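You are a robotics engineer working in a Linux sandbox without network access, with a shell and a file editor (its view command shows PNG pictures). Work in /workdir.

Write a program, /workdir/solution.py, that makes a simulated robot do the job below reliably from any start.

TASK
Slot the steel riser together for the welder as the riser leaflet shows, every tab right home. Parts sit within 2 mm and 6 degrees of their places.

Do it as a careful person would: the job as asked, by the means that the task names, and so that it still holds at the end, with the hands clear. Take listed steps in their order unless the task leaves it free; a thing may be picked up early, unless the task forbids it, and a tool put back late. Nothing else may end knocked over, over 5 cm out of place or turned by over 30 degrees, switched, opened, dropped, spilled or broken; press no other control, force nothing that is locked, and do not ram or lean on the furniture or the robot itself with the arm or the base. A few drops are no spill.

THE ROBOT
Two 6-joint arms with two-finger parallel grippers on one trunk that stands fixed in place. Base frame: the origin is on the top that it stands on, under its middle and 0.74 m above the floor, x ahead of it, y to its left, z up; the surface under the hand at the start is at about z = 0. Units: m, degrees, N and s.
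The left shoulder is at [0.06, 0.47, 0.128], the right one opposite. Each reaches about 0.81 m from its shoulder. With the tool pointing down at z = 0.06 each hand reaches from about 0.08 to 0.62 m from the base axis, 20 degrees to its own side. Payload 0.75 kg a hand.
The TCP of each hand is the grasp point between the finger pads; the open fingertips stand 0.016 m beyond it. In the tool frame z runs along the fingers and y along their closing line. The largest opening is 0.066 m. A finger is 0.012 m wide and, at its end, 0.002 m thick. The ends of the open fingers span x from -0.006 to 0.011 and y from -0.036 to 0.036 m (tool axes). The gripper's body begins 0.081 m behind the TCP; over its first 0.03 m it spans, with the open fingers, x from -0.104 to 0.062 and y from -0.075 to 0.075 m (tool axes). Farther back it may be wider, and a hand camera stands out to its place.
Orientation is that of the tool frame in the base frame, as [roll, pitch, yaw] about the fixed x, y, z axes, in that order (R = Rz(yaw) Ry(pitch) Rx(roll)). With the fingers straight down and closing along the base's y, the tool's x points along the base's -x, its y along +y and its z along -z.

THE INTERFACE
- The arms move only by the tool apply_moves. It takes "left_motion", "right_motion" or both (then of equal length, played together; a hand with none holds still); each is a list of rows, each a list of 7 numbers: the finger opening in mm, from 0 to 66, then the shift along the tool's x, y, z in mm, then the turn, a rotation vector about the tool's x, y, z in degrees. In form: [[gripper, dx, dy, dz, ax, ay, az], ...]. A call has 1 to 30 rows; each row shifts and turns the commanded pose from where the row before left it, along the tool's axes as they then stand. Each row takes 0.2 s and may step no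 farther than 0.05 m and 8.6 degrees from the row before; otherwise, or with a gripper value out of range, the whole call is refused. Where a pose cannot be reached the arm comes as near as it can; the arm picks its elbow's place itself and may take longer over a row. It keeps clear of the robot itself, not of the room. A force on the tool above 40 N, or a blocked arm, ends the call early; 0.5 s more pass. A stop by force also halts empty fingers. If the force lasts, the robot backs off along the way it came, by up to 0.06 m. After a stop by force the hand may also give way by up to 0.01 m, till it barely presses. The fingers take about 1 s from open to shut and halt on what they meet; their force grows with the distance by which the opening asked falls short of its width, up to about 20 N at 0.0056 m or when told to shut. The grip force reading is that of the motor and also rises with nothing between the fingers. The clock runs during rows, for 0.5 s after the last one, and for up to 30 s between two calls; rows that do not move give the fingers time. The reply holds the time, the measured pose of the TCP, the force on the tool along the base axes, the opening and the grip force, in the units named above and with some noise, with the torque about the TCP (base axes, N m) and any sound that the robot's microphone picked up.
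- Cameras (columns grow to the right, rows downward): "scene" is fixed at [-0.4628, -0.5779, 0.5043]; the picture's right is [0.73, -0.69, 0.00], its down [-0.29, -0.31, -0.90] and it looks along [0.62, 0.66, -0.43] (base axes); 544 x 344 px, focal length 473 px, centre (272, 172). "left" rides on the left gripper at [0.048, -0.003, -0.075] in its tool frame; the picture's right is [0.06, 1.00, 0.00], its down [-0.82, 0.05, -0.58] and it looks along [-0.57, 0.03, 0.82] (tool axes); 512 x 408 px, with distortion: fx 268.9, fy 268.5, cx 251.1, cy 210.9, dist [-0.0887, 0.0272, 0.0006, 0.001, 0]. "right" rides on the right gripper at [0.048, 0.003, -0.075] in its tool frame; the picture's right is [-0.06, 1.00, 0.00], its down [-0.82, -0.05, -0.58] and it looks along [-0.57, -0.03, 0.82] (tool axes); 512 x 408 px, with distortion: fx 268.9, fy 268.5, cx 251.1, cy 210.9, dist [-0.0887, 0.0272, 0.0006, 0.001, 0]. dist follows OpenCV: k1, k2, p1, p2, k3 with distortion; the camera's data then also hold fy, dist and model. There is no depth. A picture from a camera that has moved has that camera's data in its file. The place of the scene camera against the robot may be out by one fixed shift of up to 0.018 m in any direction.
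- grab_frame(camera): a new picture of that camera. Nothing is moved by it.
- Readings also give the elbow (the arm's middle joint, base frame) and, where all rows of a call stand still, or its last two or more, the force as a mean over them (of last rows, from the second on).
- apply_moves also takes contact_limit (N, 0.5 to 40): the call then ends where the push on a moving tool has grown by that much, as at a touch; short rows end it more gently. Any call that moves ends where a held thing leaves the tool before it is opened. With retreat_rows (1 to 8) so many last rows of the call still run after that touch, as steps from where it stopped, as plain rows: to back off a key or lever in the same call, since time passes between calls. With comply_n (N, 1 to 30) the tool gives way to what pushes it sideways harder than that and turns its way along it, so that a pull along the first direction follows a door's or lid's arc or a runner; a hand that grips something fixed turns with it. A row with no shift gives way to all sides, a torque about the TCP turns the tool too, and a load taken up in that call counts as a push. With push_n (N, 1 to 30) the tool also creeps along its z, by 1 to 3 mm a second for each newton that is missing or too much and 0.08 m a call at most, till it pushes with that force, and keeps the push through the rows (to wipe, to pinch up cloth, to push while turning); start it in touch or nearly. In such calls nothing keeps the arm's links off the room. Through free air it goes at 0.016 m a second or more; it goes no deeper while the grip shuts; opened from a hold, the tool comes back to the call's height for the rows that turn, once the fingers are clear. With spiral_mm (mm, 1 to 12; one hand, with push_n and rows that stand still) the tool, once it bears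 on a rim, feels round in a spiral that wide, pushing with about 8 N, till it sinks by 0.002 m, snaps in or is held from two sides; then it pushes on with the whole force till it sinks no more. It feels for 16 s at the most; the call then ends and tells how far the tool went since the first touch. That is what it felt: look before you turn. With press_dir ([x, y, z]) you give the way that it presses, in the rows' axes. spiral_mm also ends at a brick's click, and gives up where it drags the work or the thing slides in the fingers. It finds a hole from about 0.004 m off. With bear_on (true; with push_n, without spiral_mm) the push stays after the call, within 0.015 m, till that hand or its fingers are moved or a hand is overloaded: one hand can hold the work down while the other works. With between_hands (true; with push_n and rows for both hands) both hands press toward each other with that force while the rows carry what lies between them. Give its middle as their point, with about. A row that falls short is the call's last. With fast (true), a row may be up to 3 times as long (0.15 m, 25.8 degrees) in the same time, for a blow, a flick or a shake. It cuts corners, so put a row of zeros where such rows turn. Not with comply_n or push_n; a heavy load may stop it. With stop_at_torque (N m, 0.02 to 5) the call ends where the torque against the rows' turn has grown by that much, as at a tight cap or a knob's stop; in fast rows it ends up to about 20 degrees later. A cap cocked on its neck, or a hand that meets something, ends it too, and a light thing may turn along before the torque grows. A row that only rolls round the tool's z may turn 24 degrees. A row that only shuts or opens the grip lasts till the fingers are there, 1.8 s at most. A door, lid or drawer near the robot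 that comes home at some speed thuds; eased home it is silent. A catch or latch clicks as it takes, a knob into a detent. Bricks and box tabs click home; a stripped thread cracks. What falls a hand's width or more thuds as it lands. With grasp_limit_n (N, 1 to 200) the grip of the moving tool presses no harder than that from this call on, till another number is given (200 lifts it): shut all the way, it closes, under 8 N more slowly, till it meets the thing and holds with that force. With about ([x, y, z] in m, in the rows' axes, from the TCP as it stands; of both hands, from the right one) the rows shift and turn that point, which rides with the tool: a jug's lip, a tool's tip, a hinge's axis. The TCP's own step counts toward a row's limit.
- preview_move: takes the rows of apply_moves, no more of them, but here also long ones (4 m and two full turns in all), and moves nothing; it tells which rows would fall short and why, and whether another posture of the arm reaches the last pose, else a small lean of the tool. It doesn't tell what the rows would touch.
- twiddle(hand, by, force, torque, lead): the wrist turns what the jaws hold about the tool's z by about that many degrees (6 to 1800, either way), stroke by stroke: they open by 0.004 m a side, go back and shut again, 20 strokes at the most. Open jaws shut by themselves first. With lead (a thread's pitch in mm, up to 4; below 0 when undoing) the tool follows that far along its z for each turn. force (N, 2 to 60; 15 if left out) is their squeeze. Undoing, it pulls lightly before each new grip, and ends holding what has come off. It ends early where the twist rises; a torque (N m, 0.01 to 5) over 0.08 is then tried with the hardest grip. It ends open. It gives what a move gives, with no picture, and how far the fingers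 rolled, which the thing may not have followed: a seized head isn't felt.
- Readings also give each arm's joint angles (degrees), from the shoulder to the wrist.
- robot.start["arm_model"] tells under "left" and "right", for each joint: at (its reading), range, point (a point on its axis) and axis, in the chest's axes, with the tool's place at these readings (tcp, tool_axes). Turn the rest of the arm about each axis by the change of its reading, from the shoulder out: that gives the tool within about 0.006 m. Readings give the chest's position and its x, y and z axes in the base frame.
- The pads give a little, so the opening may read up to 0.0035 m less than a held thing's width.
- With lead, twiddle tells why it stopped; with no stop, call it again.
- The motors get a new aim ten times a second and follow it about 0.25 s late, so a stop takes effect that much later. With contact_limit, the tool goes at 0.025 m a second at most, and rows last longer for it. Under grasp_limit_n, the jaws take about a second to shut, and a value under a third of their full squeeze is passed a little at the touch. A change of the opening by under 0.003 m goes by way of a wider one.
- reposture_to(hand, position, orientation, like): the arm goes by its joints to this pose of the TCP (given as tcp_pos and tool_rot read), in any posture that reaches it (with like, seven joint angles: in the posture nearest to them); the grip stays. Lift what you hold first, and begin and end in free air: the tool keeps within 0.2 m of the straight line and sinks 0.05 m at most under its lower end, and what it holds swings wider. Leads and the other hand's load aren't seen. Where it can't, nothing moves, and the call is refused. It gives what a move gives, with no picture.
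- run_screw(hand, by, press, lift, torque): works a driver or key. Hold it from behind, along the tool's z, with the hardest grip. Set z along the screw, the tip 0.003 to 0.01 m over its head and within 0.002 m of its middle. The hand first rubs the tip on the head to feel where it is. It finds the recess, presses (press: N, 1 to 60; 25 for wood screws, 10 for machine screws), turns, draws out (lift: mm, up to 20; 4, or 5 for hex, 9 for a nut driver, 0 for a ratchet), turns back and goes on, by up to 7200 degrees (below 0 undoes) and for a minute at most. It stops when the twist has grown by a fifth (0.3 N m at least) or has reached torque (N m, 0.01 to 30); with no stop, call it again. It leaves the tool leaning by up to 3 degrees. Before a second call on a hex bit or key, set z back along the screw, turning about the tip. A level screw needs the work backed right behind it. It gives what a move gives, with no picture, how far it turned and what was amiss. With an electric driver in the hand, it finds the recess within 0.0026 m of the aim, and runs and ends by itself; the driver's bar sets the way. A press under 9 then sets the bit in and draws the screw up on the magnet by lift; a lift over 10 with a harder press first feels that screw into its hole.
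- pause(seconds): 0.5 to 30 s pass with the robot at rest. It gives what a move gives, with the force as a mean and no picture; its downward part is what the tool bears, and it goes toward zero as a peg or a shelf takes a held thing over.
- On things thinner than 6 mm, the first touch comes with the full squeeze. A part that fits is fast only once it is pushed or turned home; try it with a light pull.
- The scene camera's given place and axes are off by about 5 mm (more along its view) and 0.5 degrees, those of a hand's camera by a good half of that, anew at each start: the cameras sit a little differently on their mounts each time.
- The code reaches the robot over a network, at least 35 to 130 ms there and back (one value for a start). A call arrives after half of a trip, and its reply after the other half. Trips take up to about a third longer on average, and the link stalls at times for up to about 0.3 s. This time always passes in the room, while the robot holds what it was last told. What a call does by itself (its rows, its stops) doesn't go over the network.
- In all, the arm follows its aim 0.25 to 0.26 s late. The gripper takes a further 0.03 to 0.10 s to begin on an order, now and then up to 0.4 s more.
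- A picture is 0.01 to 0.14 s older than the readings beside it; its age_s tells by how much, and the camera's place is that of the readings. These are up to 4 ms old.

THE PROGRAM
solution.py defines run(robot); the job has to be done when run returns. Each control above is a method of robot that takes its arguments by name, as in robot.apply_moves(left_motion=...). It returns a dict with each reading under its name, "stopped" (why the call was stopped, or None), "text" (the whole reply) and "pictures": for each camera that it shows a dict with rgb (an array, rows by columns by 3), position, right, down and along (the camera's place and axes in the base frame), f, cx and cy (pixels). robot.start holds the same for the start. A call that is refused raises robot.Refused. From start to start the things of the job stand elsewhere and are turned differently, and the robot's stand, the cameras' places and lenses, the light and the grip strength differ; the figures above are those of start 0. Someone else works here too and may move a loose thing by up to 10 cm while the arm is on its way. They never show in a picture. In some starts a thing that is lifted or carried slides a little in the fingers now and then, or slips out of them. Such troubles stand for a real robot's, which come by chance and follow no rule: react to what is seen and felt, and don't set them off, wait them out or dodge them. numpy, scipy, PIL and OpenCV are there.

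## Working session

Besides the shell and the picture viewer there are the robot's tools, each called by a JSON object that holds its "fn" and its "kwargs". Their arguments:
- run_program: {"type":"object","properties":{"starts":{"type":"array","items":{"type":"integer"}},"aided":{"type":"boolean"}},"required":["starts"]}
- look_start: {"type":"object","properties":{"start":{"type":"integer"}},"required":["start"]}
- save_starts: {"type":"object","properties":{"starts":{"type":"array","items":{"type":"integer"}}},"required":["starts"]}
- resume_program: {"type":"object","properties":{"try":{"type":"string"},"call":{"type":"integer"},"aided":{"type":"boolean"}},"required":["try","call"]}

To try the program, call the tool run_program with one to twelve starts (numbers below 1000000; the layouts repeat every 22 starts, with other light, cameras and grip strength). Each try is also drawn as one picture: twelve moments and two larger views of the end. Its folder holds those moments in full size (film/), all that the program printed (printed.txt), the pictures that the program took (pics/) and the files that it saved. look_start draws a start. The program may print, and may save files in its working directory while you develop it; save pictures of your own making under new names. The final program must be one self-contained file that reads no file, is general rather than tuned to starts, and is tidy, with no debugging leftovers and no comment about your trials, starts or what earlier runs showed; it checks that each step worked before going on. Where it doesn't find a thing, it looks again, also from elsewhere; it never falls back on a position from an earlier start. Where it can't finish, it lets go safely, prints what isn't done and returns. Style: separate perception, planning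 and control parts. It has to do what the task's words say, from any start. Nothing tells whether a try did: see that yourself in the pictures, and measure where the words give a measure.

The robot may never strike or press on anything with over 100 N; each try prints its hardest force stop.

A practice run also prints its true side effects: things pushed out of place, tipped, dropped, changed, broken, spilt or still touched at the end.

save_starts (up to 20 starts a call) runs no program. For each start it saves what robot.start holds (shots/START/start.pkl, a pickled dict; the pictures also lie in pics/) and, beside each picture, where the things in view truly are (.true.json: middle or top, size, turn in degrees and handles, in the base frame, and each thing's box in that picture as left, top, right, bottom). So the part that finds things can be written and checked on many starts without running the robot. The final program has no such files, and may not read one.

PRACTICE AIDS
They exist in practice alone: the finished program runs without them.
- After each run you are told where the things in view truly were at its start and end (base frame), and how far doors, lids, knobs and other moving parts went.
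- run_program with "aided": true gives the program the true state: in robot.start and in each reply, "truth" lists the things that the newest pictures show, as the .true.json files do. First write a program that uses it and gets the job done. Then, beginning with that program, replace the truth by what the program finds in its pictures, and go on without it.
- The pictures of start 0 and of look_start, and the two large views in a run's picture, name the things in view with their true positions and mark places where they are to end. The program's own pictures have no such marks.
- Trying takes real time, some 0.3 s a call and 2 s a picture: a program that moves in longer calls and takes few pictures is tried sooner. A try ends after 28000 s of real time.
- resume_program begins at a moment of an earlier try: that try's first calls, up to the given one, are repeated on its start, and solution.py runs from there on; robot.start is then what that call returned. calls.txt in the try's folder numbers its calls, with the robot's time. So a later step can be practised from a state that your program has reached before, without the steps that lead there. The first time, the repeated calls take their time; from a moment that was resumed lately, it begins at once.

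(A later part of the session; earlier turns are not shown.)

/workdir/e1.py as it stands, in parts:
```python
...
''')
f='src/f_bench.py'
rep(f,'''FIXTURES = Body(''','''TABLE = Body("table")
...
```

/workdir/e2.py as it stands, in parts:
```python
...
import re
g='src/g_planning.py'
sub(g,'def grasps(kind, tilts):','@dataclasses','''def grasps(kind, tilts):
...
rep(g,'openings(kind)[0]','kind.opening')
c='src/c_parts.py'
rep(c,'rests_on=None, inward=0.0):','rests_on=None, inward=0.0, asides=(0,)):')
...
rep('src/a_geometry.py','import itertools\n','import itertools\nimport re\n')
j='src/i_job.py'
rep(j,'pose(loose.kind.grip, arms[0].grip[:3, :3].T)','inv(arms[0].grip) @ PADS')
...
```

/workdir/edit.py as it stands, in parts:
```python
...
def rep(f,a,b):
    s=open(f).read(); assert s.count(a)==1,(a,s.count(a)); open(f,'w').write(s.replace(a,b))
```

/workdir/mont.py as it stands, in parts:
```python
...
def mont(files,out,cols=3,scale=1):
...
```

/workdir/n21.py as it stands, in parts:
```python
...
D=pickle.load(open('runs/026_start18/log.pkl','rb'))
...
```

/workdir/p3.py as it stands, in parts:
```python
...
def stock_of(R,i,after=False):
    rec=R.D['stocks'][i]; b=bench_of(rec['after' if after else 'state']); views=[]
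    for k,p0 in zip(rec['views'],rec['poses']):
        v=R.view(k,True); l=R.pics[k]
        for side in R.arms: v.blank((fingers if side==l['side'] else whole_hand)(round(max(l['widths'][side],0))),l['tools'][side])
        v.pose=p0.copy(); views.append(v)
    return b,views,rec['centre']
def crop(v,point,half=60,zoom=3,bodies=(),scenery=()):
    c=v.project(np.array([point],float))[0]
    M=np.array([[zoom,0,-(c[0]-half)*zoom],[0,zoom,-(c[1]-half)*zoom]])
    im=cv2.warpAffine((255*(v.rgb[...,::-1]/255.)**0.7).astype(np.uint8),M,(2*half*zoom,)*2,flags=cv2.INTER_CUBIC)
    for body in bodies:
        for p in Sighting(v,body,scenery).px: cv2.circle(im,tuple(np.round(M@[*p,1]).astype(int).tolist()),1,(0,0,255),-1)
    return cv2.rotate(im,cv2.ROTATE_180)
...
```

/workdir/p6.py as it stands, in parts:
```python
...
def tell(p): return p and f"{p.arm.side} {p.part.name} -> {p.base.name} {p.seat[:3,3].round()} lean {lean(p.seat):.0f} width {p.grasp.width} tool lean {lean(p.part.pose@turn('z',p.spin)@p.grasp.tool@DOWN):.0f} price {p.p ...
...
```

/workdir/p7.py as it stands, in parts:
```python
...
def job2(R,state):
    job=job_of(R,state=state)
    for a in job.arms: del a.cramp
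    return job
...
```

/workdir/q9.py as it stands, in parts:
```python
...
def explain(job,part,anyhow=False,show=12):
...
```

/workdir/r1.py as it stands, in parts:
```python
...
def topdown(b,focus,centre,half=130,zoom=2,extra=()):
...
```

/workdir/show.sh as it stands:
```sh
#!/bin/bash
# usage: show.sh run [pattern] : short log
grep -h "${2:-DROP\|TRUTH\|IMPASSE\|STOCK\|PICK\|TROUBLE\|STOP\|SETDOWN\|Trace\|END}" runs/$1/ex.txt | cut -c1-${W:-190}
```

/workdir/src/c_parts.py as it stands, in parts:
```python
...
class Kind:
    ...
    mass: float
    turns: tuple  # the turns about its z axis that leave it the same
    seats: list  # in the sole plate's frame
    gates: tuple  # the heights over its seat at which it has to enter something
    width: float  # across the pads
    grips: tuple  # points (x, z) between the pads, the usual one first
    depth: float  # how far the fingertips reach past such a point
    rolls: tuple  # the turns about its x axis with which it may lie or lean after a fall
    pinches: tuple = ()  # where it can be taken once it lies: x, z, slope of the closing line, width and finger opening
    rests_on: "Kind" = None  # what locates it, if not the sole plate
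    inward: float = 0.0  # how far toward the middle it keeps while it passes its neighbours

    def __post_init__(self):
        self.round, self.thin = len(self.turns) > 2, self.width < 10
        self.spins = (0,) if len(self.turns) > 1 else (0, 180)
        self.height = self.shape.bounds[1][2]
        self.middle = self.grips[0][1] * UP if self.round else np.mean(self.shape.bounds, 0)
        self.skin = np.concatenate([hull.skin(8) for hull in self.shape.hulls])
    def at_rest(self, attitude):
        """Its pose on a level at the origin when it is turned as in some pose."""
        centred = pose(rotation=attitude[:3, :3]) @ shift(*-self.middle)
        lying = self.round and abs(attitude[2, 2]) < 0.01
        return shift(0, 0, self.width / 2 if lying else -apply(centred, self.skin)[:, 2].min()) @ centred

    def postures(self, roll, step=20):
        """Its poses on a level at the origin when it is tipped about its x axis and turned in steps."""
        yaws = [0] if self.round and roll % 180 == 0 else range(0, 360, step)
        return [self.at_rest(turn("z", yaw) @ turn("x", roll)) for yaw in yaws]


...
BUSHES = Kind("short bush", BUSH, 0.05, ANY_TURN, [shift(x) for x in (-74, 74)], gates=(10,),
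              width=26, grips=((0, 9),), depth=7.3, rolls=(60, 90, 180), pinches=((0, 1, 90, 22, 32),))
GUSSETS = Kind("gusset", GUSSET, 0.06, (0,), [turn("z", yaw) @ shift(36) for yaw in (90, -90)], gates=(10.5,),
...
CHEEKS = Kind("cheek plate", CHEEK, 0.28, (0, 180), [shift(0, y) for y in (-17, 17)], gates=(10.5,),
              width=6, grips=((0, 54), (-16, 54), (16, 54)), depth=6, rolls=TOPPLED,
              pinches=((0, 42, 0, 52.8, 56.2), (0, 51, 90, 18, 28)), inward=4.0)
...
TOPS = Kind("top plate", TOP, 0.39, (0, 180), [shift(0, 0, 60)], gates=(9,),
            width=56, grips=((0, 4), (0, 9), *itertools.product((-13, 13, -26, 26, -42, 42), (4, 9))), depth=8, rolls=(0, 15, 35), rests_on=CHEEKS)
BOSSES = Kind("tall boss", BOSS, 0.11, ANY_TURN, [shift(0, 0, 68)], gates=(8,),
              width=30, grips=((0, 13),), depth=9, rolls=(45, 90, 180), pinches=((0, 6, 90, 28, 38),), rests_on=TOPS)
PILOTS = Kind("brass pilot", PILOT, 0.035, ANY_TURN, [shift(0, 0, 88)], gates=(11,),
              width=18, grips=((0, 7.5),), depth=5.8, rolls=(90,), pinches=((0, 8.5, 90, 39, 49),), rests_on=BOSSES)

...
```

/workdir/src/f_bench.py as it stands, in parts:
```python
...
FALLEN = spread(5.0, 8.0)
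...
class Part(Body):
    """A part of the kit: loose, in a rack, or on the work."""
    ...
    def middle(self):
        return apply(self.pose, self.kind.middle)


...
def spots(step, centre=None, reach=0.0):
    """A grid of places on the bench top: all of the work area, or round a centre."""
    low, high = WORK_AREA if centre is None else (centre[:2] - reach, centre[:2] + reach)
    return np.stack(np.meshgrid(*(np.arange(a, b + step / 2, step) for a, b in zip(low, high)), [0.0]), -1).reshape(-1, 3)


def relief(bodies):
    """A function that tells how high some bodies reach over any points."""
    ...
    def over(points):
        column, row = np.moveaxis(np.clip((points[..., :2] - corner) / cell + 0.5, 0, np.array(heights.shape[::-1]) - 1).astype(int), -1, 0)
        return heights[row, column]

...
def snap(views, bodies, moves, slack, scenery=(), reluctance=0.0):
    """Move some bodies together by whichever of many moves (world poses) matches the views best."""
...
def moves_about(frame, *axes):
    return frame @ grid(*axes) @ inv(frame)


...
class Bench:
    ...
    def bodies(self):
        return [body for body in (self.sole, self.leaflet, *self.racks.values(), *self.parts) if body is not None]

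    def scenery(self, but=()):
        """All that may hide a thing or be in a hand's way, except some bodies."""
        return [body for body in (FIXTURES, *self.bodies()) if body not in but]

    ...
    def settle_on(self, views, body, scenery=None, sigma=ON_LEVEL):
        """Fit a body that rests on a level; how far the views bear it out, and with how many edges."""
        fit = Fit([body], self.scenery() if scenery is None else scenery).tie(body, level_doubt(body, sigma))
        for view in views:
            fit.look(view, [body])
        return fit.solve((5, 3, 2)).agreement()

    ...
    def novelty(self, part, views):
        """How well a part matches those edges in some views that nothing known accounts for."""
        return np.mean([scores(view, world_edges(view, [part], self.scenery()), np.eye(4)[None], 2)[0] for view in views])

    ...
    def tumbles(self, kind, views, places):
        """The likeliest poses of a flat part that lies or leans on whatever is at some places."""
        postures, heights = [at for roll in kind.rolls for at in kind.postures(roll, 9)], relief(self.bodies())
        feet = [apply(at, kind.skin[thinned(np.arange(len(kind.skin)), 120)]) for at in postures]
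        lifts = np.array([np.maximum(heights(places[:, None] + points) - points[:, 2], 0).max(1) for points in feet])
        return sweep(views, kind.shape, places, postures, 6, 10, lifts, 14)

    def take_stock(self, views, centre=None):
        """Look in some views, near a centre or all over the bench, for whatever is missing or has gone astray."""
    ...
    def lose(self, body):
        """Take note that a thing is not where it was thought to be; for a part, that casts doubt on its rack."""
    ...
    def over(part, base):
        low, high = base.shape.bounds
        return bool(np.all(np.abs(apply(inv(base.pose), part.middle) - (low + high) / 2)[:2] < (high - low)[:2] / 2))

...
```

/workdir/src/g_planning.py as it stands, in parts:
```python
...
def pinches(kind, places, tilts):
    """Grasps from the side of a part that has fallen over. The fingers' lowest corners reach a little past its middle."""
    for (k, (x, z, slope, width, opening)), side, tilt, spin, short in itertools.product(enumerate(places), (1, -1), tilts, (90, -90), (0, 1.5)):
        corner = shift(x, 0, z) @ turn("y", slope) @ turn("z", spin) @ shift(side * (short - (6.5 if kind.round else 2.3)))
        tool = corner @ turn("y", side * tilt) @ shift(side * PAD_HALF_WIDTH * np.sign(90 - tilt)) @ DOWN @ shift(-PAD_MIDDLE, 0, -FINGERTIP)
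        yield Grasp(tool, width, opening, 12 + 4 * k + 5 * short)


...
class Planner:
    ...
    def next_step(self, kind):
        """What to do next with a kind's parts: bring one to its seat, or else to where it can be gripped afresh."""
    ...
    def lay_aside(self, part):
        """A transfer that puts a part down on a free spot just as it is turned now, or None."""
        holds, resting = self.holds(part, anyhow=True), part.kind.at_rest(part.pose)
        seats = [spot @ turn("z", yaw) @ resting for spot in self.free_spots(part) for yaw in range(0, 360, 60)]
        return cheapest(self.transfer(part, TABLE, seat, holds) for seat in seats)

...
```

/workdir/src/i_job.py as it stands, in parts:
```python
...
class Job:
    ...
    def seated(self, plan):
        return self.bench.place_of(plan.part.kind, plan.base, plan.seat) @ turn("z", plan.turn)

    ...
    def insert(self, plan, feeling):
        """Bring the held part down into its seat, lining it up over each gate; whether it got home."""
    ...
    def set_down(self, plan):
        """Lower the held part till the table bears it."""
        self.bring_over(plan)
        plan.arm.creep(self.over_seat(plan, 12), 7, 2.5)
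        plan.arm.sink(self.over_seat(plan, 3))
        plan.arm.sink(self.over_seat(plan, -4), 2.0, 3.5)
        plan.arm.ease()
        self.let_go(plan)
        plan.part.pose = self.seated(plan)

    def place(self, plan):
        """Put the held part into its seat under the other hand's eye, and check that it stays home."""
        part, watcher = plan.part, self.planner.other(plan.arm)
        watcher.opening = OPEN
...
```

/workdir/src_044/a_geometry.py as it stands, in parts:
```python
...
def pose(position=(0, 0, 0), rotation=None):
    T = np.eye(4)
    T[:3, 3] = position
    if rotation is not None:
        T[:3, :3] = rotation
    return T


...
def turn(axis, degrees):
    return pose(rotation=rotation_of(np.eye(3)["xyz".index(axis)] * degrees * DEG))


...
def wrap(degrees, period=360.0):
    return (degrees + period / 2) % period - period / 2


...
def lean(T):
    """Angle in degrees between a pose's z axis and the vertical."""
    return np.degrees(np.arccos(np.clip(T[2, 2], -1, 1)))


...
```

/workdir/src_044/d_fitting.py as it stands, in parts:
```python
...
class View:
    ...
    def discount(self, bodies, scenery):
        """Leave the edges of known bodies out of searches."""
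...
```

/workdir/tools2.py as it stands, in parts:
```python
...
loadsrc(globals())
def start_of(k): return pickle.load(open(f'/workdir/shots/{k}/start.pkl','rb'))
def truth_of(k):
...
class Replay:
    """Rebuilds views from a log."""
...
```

```bash
cd /workdir && cat > /tmp/e.py <<'EOF'
import sys; sys.path.insert(0,'/workdir')
from edit import *
f='src/c_parts.py'
rep(f,'''    pinches: tuple = ()  # where it can be taken once it lies: x, z, slope of the closing line, width and finger opening
''','''    pinches: tuple  # where it can be taken once it has tipped over: x, z, slope of the closing line, width, finger opening
    past: float = 2.3  # how far the fingertips then reach past its middle
    pitches: tuple = ()  # the turns about its y axis with which it may lean
''')
rep(f,'''    def postures(self, roll, step=20):
        """Its poses on a level at the origin when it is tipped about its x axis and turned in steps."""
        yaws = [0] if self.round and roll % 180 == 0 else range(0, 360, step)
        return [self.at_rest(turn("z", yaw) @ turn("x", roll)) for yaw in yaws]
''','''    def postures(self, tip, step=20, axis="x"):
        """Its poses on a level at the origin when it is tipped about one of its axes and turned in steps."""
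        yaws = [0] if self.round and tip % 180 == 0 else range(0, 360, step)
        return [self.at_rest(turn("z", yaw) @ turn(axis, tip)) for yaw in yaws]
''')
rep(f,"pinches=((0, 1, 90, 22, 32),))","pinches=((0, 1, 90, 22, 32),), past=6.5)")
rep(f,"pinches=((0, 6, 90, 28, 38),), ","pinches=((0, 6, 90, 28, 38),), past=6.5, ")
rep(f,"pinches=((0, 8.5, 90, 39, 49),), ","pinches=((0, 8.5, 90, 39, 49),), past=6.5, ")
rep(f,"depth=8, rolls=(0, 15, 35), rests_on=CHEEKS)","""depth=8, rolls=(0, 15, 35, 60, 82),
            pinches=tuple((x, 4, 90, 8, 16) for x in (0, -18, 18, -40, 40)), past=-16, pitches=(18, 40), rests_on=CHEEKS)""")
f='src/f_bench.py'
rep(f,'''        postures, heights = [at for roll in kind.rolls for at in kind.postures(roll, 9)], relief(self.bodies())
''','''        postures = [at for axis, tips in (("x", kind.rolls), ("y", kind.pitches)) for tip in tips for at in kind.postures(tip, 9, axis)]
        heights = relief(self.bodies())
''')
f='src/g_planning.py'
rep(f,"(short - (6.5 if kind.round else 2.3))","(short - kind.past)")
rep(f,'''"""Grasps from the side of a part that has fallen over. The fingers' lowest corners reach a little past its middle."""''','''"""Grasps from the side of a part that has tipped over. The fingers' lowest corners go as deep as its kind asks."""''')
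rep(f,'''        """A transfer that puts a part down on a free spot just as it is turned now, or None."""
        holds, resting = self.holds(part, anyhow=True), part.kind.at_rest(part.pose)
''','''        """A transfer that puts a part down on a free spot as it is turned now, or None. A top plate on edge is laid over."""
        on_edge = part.kind is TOPS and abs(part.pose[2, 1]) > 0.7
        holds, resting = self.holds(part, anyhow=True), part.kind.at_rest(turn("x", 40) if on_edge else part.pose)
''')
f='src/i_job.py'
rep(f,'''        """Lower the held part till the table bears it."""''','''        """Lower the held part till the table bears it. A plate that is let go aslant has to be looked for again."""''')
rep(f,'''        plan.part.pose = self.seated(plan)

''','''        plan.part.pose = self.seated(plan)
        if not plan.part.kind.round and abs(wrap(lean(plan.seat), 90)) > 5:
            self.bench.lose(plan.part)

''')
EOF
python /tmp/e.py && ./show.sh 044_start138 "TRUTH" | sed -n 2,3p; cat > r11.py <<'EOF'
from q9 import *
from r1 import topdown
np.set_printoptions(legacy='1.25')
R=Replay('runs/044_start138'); b,views,c=stock_of(R,2); t=time.process_time(); b.take_stock(views,c); part=b.parts[-1]
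print(part.name,part.middle.round(),lean(part.pose),time.process_time()-t)
job=job2(R,R.D['stocks'][2]['after']); job.bench.__dict__.update(b.__dict__)
t=time.process_time(); p=job.planner.next_step(TOPS); print(tell(p),time.process_time()-t); explain(job,part,True,5)
mont([crop(v,part.middle,70,3,[part],b.bodies()) for v in views[:3]]+[topdown(b,part,part.middle,105)],'v/a.png',4,1)
EOF
python r11.py
```

```text
TRUTH [('cheek plate', [113.0, 0.0, 41.0], 0, -90.0), ('cross web', [130.0, 30.0, 36.0], 0, 0.0), ('tabbed gusset', [94.0, 0.0, 30.0], 0, -180.0), ('short bush', [130.0, 74.0, 13.0], 0, 90.0
TRUTH [('cheek plate', [113.0, 0.0, 41.0], 0, -90.0), ('cross web', [130.0, 30.0, 36.0], 0, 0.0), ('tabbed gusset', [94.0, 0.0, 30.0], 0, -180.0), ('short bush', [130.0, 74.0, 13.0], 0, 90.0
short bush [140.  75.  21.] 0.25996412548405834 35.428764187999995
None 8.313400000048432e-05
   2.6 left 0 26 20 5.0 [(2.6, 'sole plate'), (10, 'brass pilot'), (6.3, 'cheek plate')] 0
   2.6 left 15 26 20 5.0 [(2.6, 'sole plate'), (10, 'brass pilot'), (10, 'brass pilot')] 0
   2.6 left 0 26 20 15.0 [(2.6, 'sole plate'), (10, 'brass pilot'), (7.4, 'cheek plate')] 0
   2.6 left 15 26 20 15.0 [(2.6, 'sole plate'), (10, 'brass pilot'), (10, 'brass pilot')] 0
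   2.4 left 195 26 20 5.0 [(2.4, 'sole plate'), (10, 'brass pilot'), (10, 'brass pilot')] 0
```

View /workdir/v/a.png

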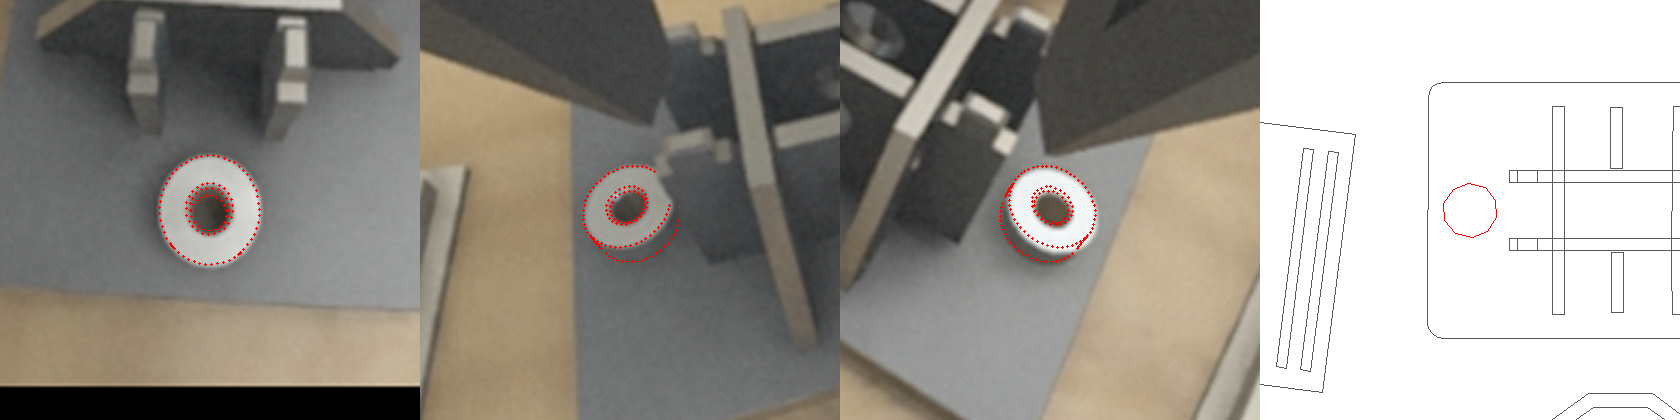

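```bash
cd /workdir && grep -h TRUTH runs/044_start138/ex.txt | sed -n 2p | grep -o "('slotted top[^)]*)"; grep -h STOCK runs/044_start138/ex.txt | sed -n 3,4p | cut -c1-150; cat > r11.py <<'EOF'
from q9 import *
np.set_printoptions(legacy='1.25')
R=Replay('runs/044_start138'); b,views,c=stock_of(R,2)
T=[t for v in views for t in R.pics[v.index]['truth'] if 'top' in t['name']][0]; p=np.array(T['centre'])*1000+[10,0,0]; print(T)
for v in views: v.discount(b.bodies(),b.bodies())
starts=b.tumbles(TOPS,views,spots(6,c,110))
for at in starts:
    part=Part(TOPS,at); m=part.middle
    snap(views, [part], moves_about(pose(part.middle), (6, 2), (6, 2), (4, 4), 0, 0, (6, 3)), 3, b.scenery())
    print(m.round(),round(lean(at)),'%.2f %d'%b.settle_on(views,part,sigma=FALLEN),'%.2f'%b.novelty(part,views),part.middle.round(),round(lean(part.pose)))
mont([crop(v,p,70,3) for v in views[:8]],'v/a.png',4,1)
EOF
python r11.py
```

```text
('slotted top plate', [164.0, -57.0, 39.0], 66, -124.0)
STOCK 2 [700s #615] 8 views [152.7 -20.8 118.4] found [] missing ['top plate'] cpu 13
STOCK 3 [741s #631] 7 views [152.7 -20.8 118.4] found [] missing ['top plate'] cpu 10
{'name': 'slotted top plate', 'centre': [0.164, -0.057, 0.039], 'size': [0.12, 0.056, 0.008], 'yaw': -124.0, 'tilt': 66, 'foot_top_z': [0.012, 0.066]}
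[181. -47.  54.] 60 0.39 1495 0.25 [174. -53.  48.] 60
[181. -65.  38.] 60 0.45 1304 0.28 [174. -57.  36.] 64
[265. -47.  32.] 60 0.37 1135 0.15 [268. -41.  29.] 59
[199. -29.  38.] 60 0.37 1366 0.18 [191. -33.  39.] 66
[265. -29.  26.] 60 0.32 968 0.14 [272. -35.  22.] 54
[181. -59.  46.] 82 0.35 1478 0.17 [179. -59.  42.] 78
[265. -95.  26.] 60 0.33 832 0.12 [272. -89.  26.] 57
[49.  1. 43.] 40 0.27 904 0.08 [44. -1. 42.] 39
[265.  -5.  26.] 60 0.33 1014 0.14 [269.   2.  28.] 59
[49. 31. 28.] 82 0.26 1194 0.10 [53. 27. 33.] 80
```

View /workdir/v/a.png

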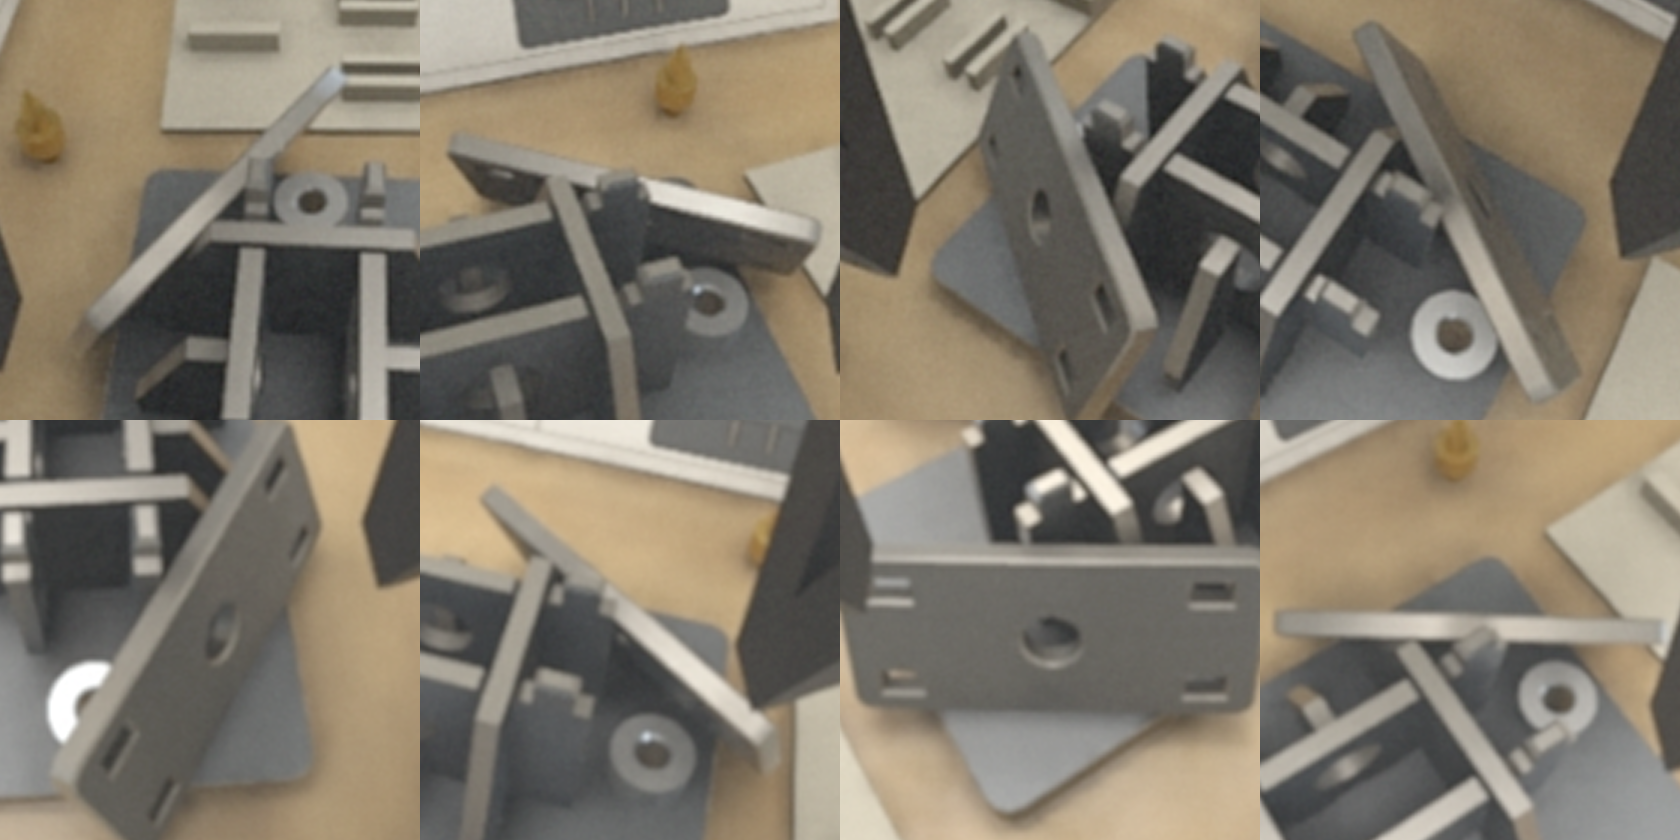

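```bash
cd /workdir && wc -l src/*.py && ls && cat t3.py && cat exlib4.py
```

```text
   111 src/a_geometry.py
   223 src/b_solids.py
   151 src/c_parts.py
   304 src/d_fitting.py
   135 src/e_kinematics.py
   438 src/f_bench.py
   332 src/g_planning.py
   294 src/h_control.py
   371 src/i_job.py
  2359 total
cal.pkl
dry.py
e1.py
e2.py
edit.py
ev.py
ex3.py
ex4.py
ex5.py
ex6.py
ex7.py
ex8.py
ex9.py
ex_lib.py
exlib2.py
exlib3.py
exlib4.py
kin.py
m1.py
m10.py
m11.py
m12.py
m13.py
m14.py
m15.py
m16.py
m17.py
m18.py
m19.py
m2.py
m20.py
m21.py
m22.py
m23.py
m24.py
m3.py
m4.py
m5.py
m6.py
m7.py
m8.py
m9.py
mem.py
mem2.py
mont.py
n1.py
n10.py
n11.py
n12.py
n13.py
n14.py
n15.py
n16.py
n17.py
n18.py
n19.py
n2.py
n20.py
n21.py
n22.py
n23.py
n24.py
n25.py
n3.py
n4.py
n5.py
n6.py
n7.py
n8.py
n9.py
p1.py
p2.py
p3.py
p4.py
p5.py
p6.py
p7.py
p8.py
p9.py
pics
plot.py
q1.py
q10.py
q2.py
q3.py
q4.py
q5.py
q6.py
q7.py
q8.py
q9.py
r1.py
r10.py
r11.py
r2.py
r3.py
r4.py
r5.py
r6.py
r7.py
r8.py
r9.py
runs
shots
show.sh
show2.py
showlog.py
showlook.py
solution.py
src
src_013
src_021
src_026
src_030
src_031
src_042
src_044
start0
t1.py
t2.py
t3.py
t4.py
t5.py
tools.py
tools2.py
v

DROPS={}
def rng():
    if 'rng' not in CUR: CUR['rng']=np.random.default_rng(int(abs(CUR['job'].link.robot.start['pictures']['left']['f'])*1e4)+SEED)
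    return CUR['rng']
SEED=1; CHANCE={'short bush':0.1,'gusset':0.12,'cheek plate':0.35,'cross web':0.35,'top plate':0.9,'tall boss':0.3,'brass pilot':0.15}
@wrap_method(Arm,'follow')
def _(old,self,joints,gently=False):
    if self.held is not None and not gently:
        key=(self.held.name,len(CUR['job'].bench.empty_seats(self.held.kind)))
        if key not in DROPS:
            DROPS[key]=rng().random()<CHANCE[key[0]]
            if DROPS[key]:
                cut=int(rng().integers(0,4)) if rng().random()<0.3 else int(rng().integers(0,max(len(joints)-2,1)))
                if cut: old(self,joints[:cut])
                P('DROP',now(),self.held.name,cut,len(joints),self.held.pose[:3,3])
                self.opening=min(self.grasp.width+8,OPEN); old(self,joints[cut:cut+2]); self.set_fingers(0.0)
                raise Trouble('not dropped')
    return old(self,joints,gently)
@wrap_method(Job,'tour')
def _(old,self,looks):
    v=old(self,looks)
    T={}
    for w in v:
        for t in LOG[w.index]['truth'] or []: T[(t['name'],tuple(t['centre']))]=t
    known=[apply(b.pose,np.mean(b.shape.bounds,0)) for b in self.bench.parts]
    P('TRUTH',[(t['name'],(np.array(t['centre'])*1000).round().tolist(),t.get('tilt'),t['yaw']) for t in T.values() if t['name'].split()[-1] in('bush','gusset','plate','web','boss','pilot') and 'sole' not in t['name'] and min(np.linalg.norm(np.array(t['centre'])*1000-k) for k in known)>8])
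    return v


import pickle,time,traceback,sys
np.set_printoptions(precision=1,suppress=True,linewidth=200)
LOG=[];MOVES=[];LOOKS=[];OUT=open('ex.txt','w');T0=time.time();CUR={}
def P(*a): print(*a,file=OUT,flush=True)
RGB=open('rgb.bin','wb')
def stash(p):
    RGB.write(np.ascontiguousarray(p['rgb'],np.uint8).tobytes()); RGB.flush(); return dict(p,rgb=len(LOG))
def tw(T):
    t=to_twist(T); return '('+' '.join(f'{v:.1f}' for v in t[:3])+' | '+' '.join(f'{v:.1f}' for v in t[3:]/DEG)+')'
def now(): return f"[{CUR['job'].link.reading['time']:.0f}s #{CUR.get('calls',0)}]"
class Spy:
    def __init__(s,robot): s.robot=robot; s.start=robot.start; s.Refused=robot.Refused
    def __getattr__(s,name):
        f=getattr(s.robot,name)
        def call(**k):
            r=f(**k); CUR['calls']=CUR.get('calls',0)+1
            if name=='preview_move': return r
            CUR['reply']=r
            if r.get('stopped') or 'out of reach' in r.get('text',''): P('STOP',now(),name,r.get('stopped'),[l for l in r['text'].split('\n') if ':' not in l[:26] or 'reach' in l])
            if 'sound' in r.get('text','').lower(): P('SOUND',now(),[l for l in r['text'].split('\n') if 'sound' in l.lower()])
            return r
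        return call
def wrap_method(cls,name):
    def deco(f):
        old=getattr(cls,name); setattr(cls,name,lambda *a,**k:f(old,*a,**k))
    return deco
@wrap_method(Arm,'picture')
def _(old,self):
    v=old(self); r=CUR['reply']; v.index=len(LOG)
    LOG.append(dict(tag=CUR.get('tag',''),side=self.side,pic=stash(r['pictures'][self.side]),pose=v.pose.copy(),tools={a.side:a.tool for a in self.link.arms},widths={a.side:a.width for a in self.link.arms},
       seat=self.model.seat,q={a.side:a.q for a in self.link.arms},truth=r.get('truth'),time=self.link.reading['time'],late=gap(View(r['pictures'][self.side]).pose,self.chain.forward(self.q)@self.model.mount)))
    return v
@wrap_method(Arm,'send')
def _(old,self,aims,*o):
    a0,q0=self.aim.copy(),self.q.copy()
    try: return old(self,aims,*o)
    finally: MOVES.append(dict(side=self.side,a0=a0,q0=q0,aims=np.array(aims),q=self.q.copy(),load=self.load,t=self.link.reading['time'],f=self.value('ft_force'),w=self.width,tag=CUR.get('tag',''),by=sys._getframe(2).f_code.co_name,goal=CUR.pop('goal',None),tool=self.tool,call=CUR.get('calls')))
@wrap_method(Arm,'nudge')
def _(old,self,tool,*a,**k):
    CUR['goal']=self.joints_for(tool,self.q); old(self,tool,*a,**k); e=apply(self.tool,self.tip)-apply(tool,self.tip)
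    CUR.setdefault('trace',[]).append(f"{e[0]:.1f},{e[1]:.1f},{e[2]:.1f}/{gap(self.tool,tool)[1]:.1f}")
@wrap_method(Arm,'creep')
def _(old,self,*a,**k):
    CUR['trace']=[]
    try: return old(self,*a,**k)
    finally: P('    creep',' '.join(CUR['trace']))
@wrap_method(Arm,'sink')
def _(old,self,tool,*a,**k):
    n=len(MOVES); f0=np.array(self.value('ft_force')); tip=self.tip; r=None
    try: r=old(self,tool,*a,**k); return r
    finally: P('    sink',self.unstrained is not None,' '.join("%.1f,%.1f,%.1f"%tuple(apply(m['tool'],tip)-apply(tool,tip))+f"f{m['f'][2]-f0[2]:.0f}" for m in MOVES[n:]))
@wrap_method(Arm,'take')
def _(old,self,part,grasp):
    try: old(self,part,grasp)
    finally: P('  take',now(),f'width {self.width:.1f}',self.held and tw(self.grip@grasp.tool))
def state(b): return [(x.name,x.pose.copy(),getattr(getattr(x,'base',None),'name',None),getattr(x,'seat',None)) for x in b.bodies()]
@wrap_method(Bench,'examine')
def _(old,self,views,base,part,pads=None,hints=(),*a,**k):
    B=self.bodies(); rec=dict(views=[v.index for v in views],poses=[v.pose.copy() for v in views],state=state(self),base=B.index(base),loose=B.index(part),pads=pads,hints=hints,tag=CUR.get('tag',''))
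    plan=CUR.get('plan'); p0=part.pose.copy(); t=time.process_time()
    CUR['fits']=0; fit=old(self,views,base,part,pads,hints,*a,**k); rec['after']=state(self); rec['poses_after']=[v.pose.copy() for v in views]; LOOKS.append(rec)
    s='%.2f %.2f h%d cam '%(*fit,CUR['fits'])+' '.join('%.1f'%gap(v.pose,p)[0] for v,p in zip(views,rec['poses']))
    if pads is not None: s+=' slip '+tw(inv(pads)@inv(inv(rec['poses'][0])@p0)@inv(views[0].pose)@part.pose@pads)
    s+=' seat '+tw(inv(plan.base.pose@plan.seat@turn('z',plan.turn))@part.pose) if len(views)>1 and plan and part is plan.part else ' moved '+tw(inv(p0)@part.pose)
    P(f'  look {len(LOOKS)-1} {now()}',s,f'cpu {time.process_time()-t:.1f}'); return fit
STOCKS=[]
@wrap_method(Bench,'take_stock')
def _(old,self,views,centre=None):
    B=self.bodies(); t=time.process_time(); STOCKS.append(dict(views=[v.index for v in views],poses=[v.pose.copy() for v in views],state=state(self),centre=centre,astray=[b.name for b in self.astray]))
    old(self,views,centre); STOCKS[-1]['after']=state(self)
    P('STOCK',len(STOCKS)-1,now(),len(views),'views',centre,'found',[(b.name[-6:],b.pose[:3,3].round().tolist(),round(lean(b.pose)),getattr(b,'seat',None) is not None) for b in self.bodies() if b not in B],'missing',[k.name for k in self.missing()],f'cpu {time.process_time()-t:.0f}')
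@wrap_method(Bench,'amiss')
def _(old,self,views):
    r=old(self,views); P('AMISS',now(),len(views),[p.name for p in r]); return r
@wrap_method(Job,'search')
def _(old,self): CUR['tag']='search'; snapshot(); return old(self)
@wrap_method(Job,'inspect')
def _(old,self): CUR['tag']='inspect'; snapshot(); return old(self)
@wrap_method(Job,'set_down')
def _(old,self,plan): CUR['plan']=plan; CUR['tag']='set down'; snapshot(); P('SETDOWN',now(),plan.seat[:3,3],lean(plan.seat)); return old(self,plan)
@wrap_method(Arm,'feel')
def _(old,self): old(self); P('FEEL',now(),[l for l in CUR['reply']['text'].split('\n') if ':' not in l[:26]])
@wrap_method(Bench,'refit')
def _(old,self,*a,**k): CUR['fits']=CUR.get('fits',0)+1; return old(self,*a,**k)
@wrap_method(Job,'pick')
def _(old,self,plan):
    snapshot(); CUR['plan']=plan; CUR['tag']='pick '+plan.part.name; P('PICK',now(),plan.part.name,plan.arm.side,plan.part.pose[:3,3],'seat',plan.base.name,plan.seat[:3,3],f'lean {lean(plan.part.pose@turn("z",plan.spin)@plan.grasp.tool@DOWN):.0f} width {plan.grasp.width} price {plan.price:.0f}')
    return old(self,plan)
@wrap_method(Job,'place')
def _(old,self,plan,*a,**k):
    CUR['plan']=plan; CUR['tag']='place '+plan.part.name; snapshot(); P('PLACE',now()); r=old(self,plan,*a,**k); P('HOME',now(),plan.part.name,np.array(self.bench.off_seat(plan.part,plan.base,plan.seat))); return r
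@wrap_method(Job,'survey')
def _(old,self):
    CUR['tag']='survey'; old(self)
    CUR['errors']=[a.model.errors.copy() for a in self.arms]
SNAPS={}
def snapshot():
    job=CUR['job']; B=job.bench.bodies()
    SNAPS[CUR.get('calls',0)]=dict(state=state(job.bench),leads=list(job.bench.leads),searches=job.bench.searches,reading={k:v for k,v in job.link.reading.items() if k!='pictures'},arms=[dict({k:copy.deepcopy(getattr(a,k)) for k in ('q','aim','band','way','lead','opening','grip','drift','fumbles','unstrained')},grasp=a.grasp and dataclasses.asdict(a.grasp),held=B.index(a.held) if a.held in B else None,errors=a.model.errors.copy()) for a in job.arms])
_init=Trouble.__init__
def _noisy(self,*a):
    _init(self,*a); P('TROUBLE',now(),*a); snapshot()
Trouble.__init__=_noisy
def bench_of(state):
    b=Bench(); named={}; KINDS={k.name:k for k in LEAFLET_ORDER}
    for name,at,base,seat in state:
        if name in KINDS:
            p=Part(KINDS[name],at.copy(),named.get(base)); b.parts.append(p)
            if seat is not None: p.seat=min(p.kind.seats,key=lambda s:np.abs(s-seat).sum())
        elif name in RACKS: named[name]=b.racks[name]=Body(name,RACKS[name][0],at.copy())
        elif name=='sole plate': named[name]=b.sole=Body(name,SOLE,at.copy())
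        else: b.leaflet=Body(name,LEAFLET,at.copy())
    return b
def restore(robot,folder,call):
    D=pickle.load(open(f'/workdir/runs/{folder}/log.pkl','rb')); snap=D['snaps'][call]; spy=Spy(robot); spy.start=D['start']
    CUR['job']=job=Job(spy); CUR['calls']=call; CUR['errors']=D['errors']; CUR['start']=D['start']
    job.bench.__dict__.update(bench_of(snap['state']).__dict__); B=job.bench.bodies()
    for a,s in zip(job.arms,snap['arms']):
        a.model.errors=s['errors'].copy()
        for k in ('q','aim','band','way','lead','opening','grip','drift'): setattr(a,k,s[k])
        a.held=None if s['held'] is None else B[s['held']]
        a.fumbles=s.get('fumbles',0); a.unstrained=s.get('unstrained')
        a.grasp=Grasp(**s['grasp']) if s.get('grasp') else a.held and Grasp(inv(a.grip),a.held.kind.width,min(a.held.kind.width+11,OPEN),0)
    job.bench.leads=snap.get('leads',[x for x in [snap.get('last_seen')] if x is not None]); job.bench.searches=snap.get('searches',0)
    job.link.reading=snap['reading']; P('RESUMED',folder,call,[np.array(robot.start[a.side+'_tcp_pos'])*1000-np.array(a.value('tcp_pos'))*1000 for a in job.arms])
    job.surveyed=True
    return job
RESUME=None
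def trial(job): job.run()
def run(robot):
    CUR['job']=job=restore(robot,*RESUME) if RESUME else Job(Spy(robot))
    try: trial(job)
    except Impasse as e: P('IMPASSE',e)
    except Exception: P(traceback.format_exc()); print('CRASH',traceback.format_exc()[-300:])
    finally:
        P('END',now(),f'real {time.time()-T0:.0f}')
        pickle.dump(dict(pics=LOG,moves=MOVES,looks=LOOKS,stocks=STOCKS,snaps=SNAPS,start=CUR.get('start') or dict(robot.start),errors=CUR.get('errors')),open('log.pkl','wb'))
```

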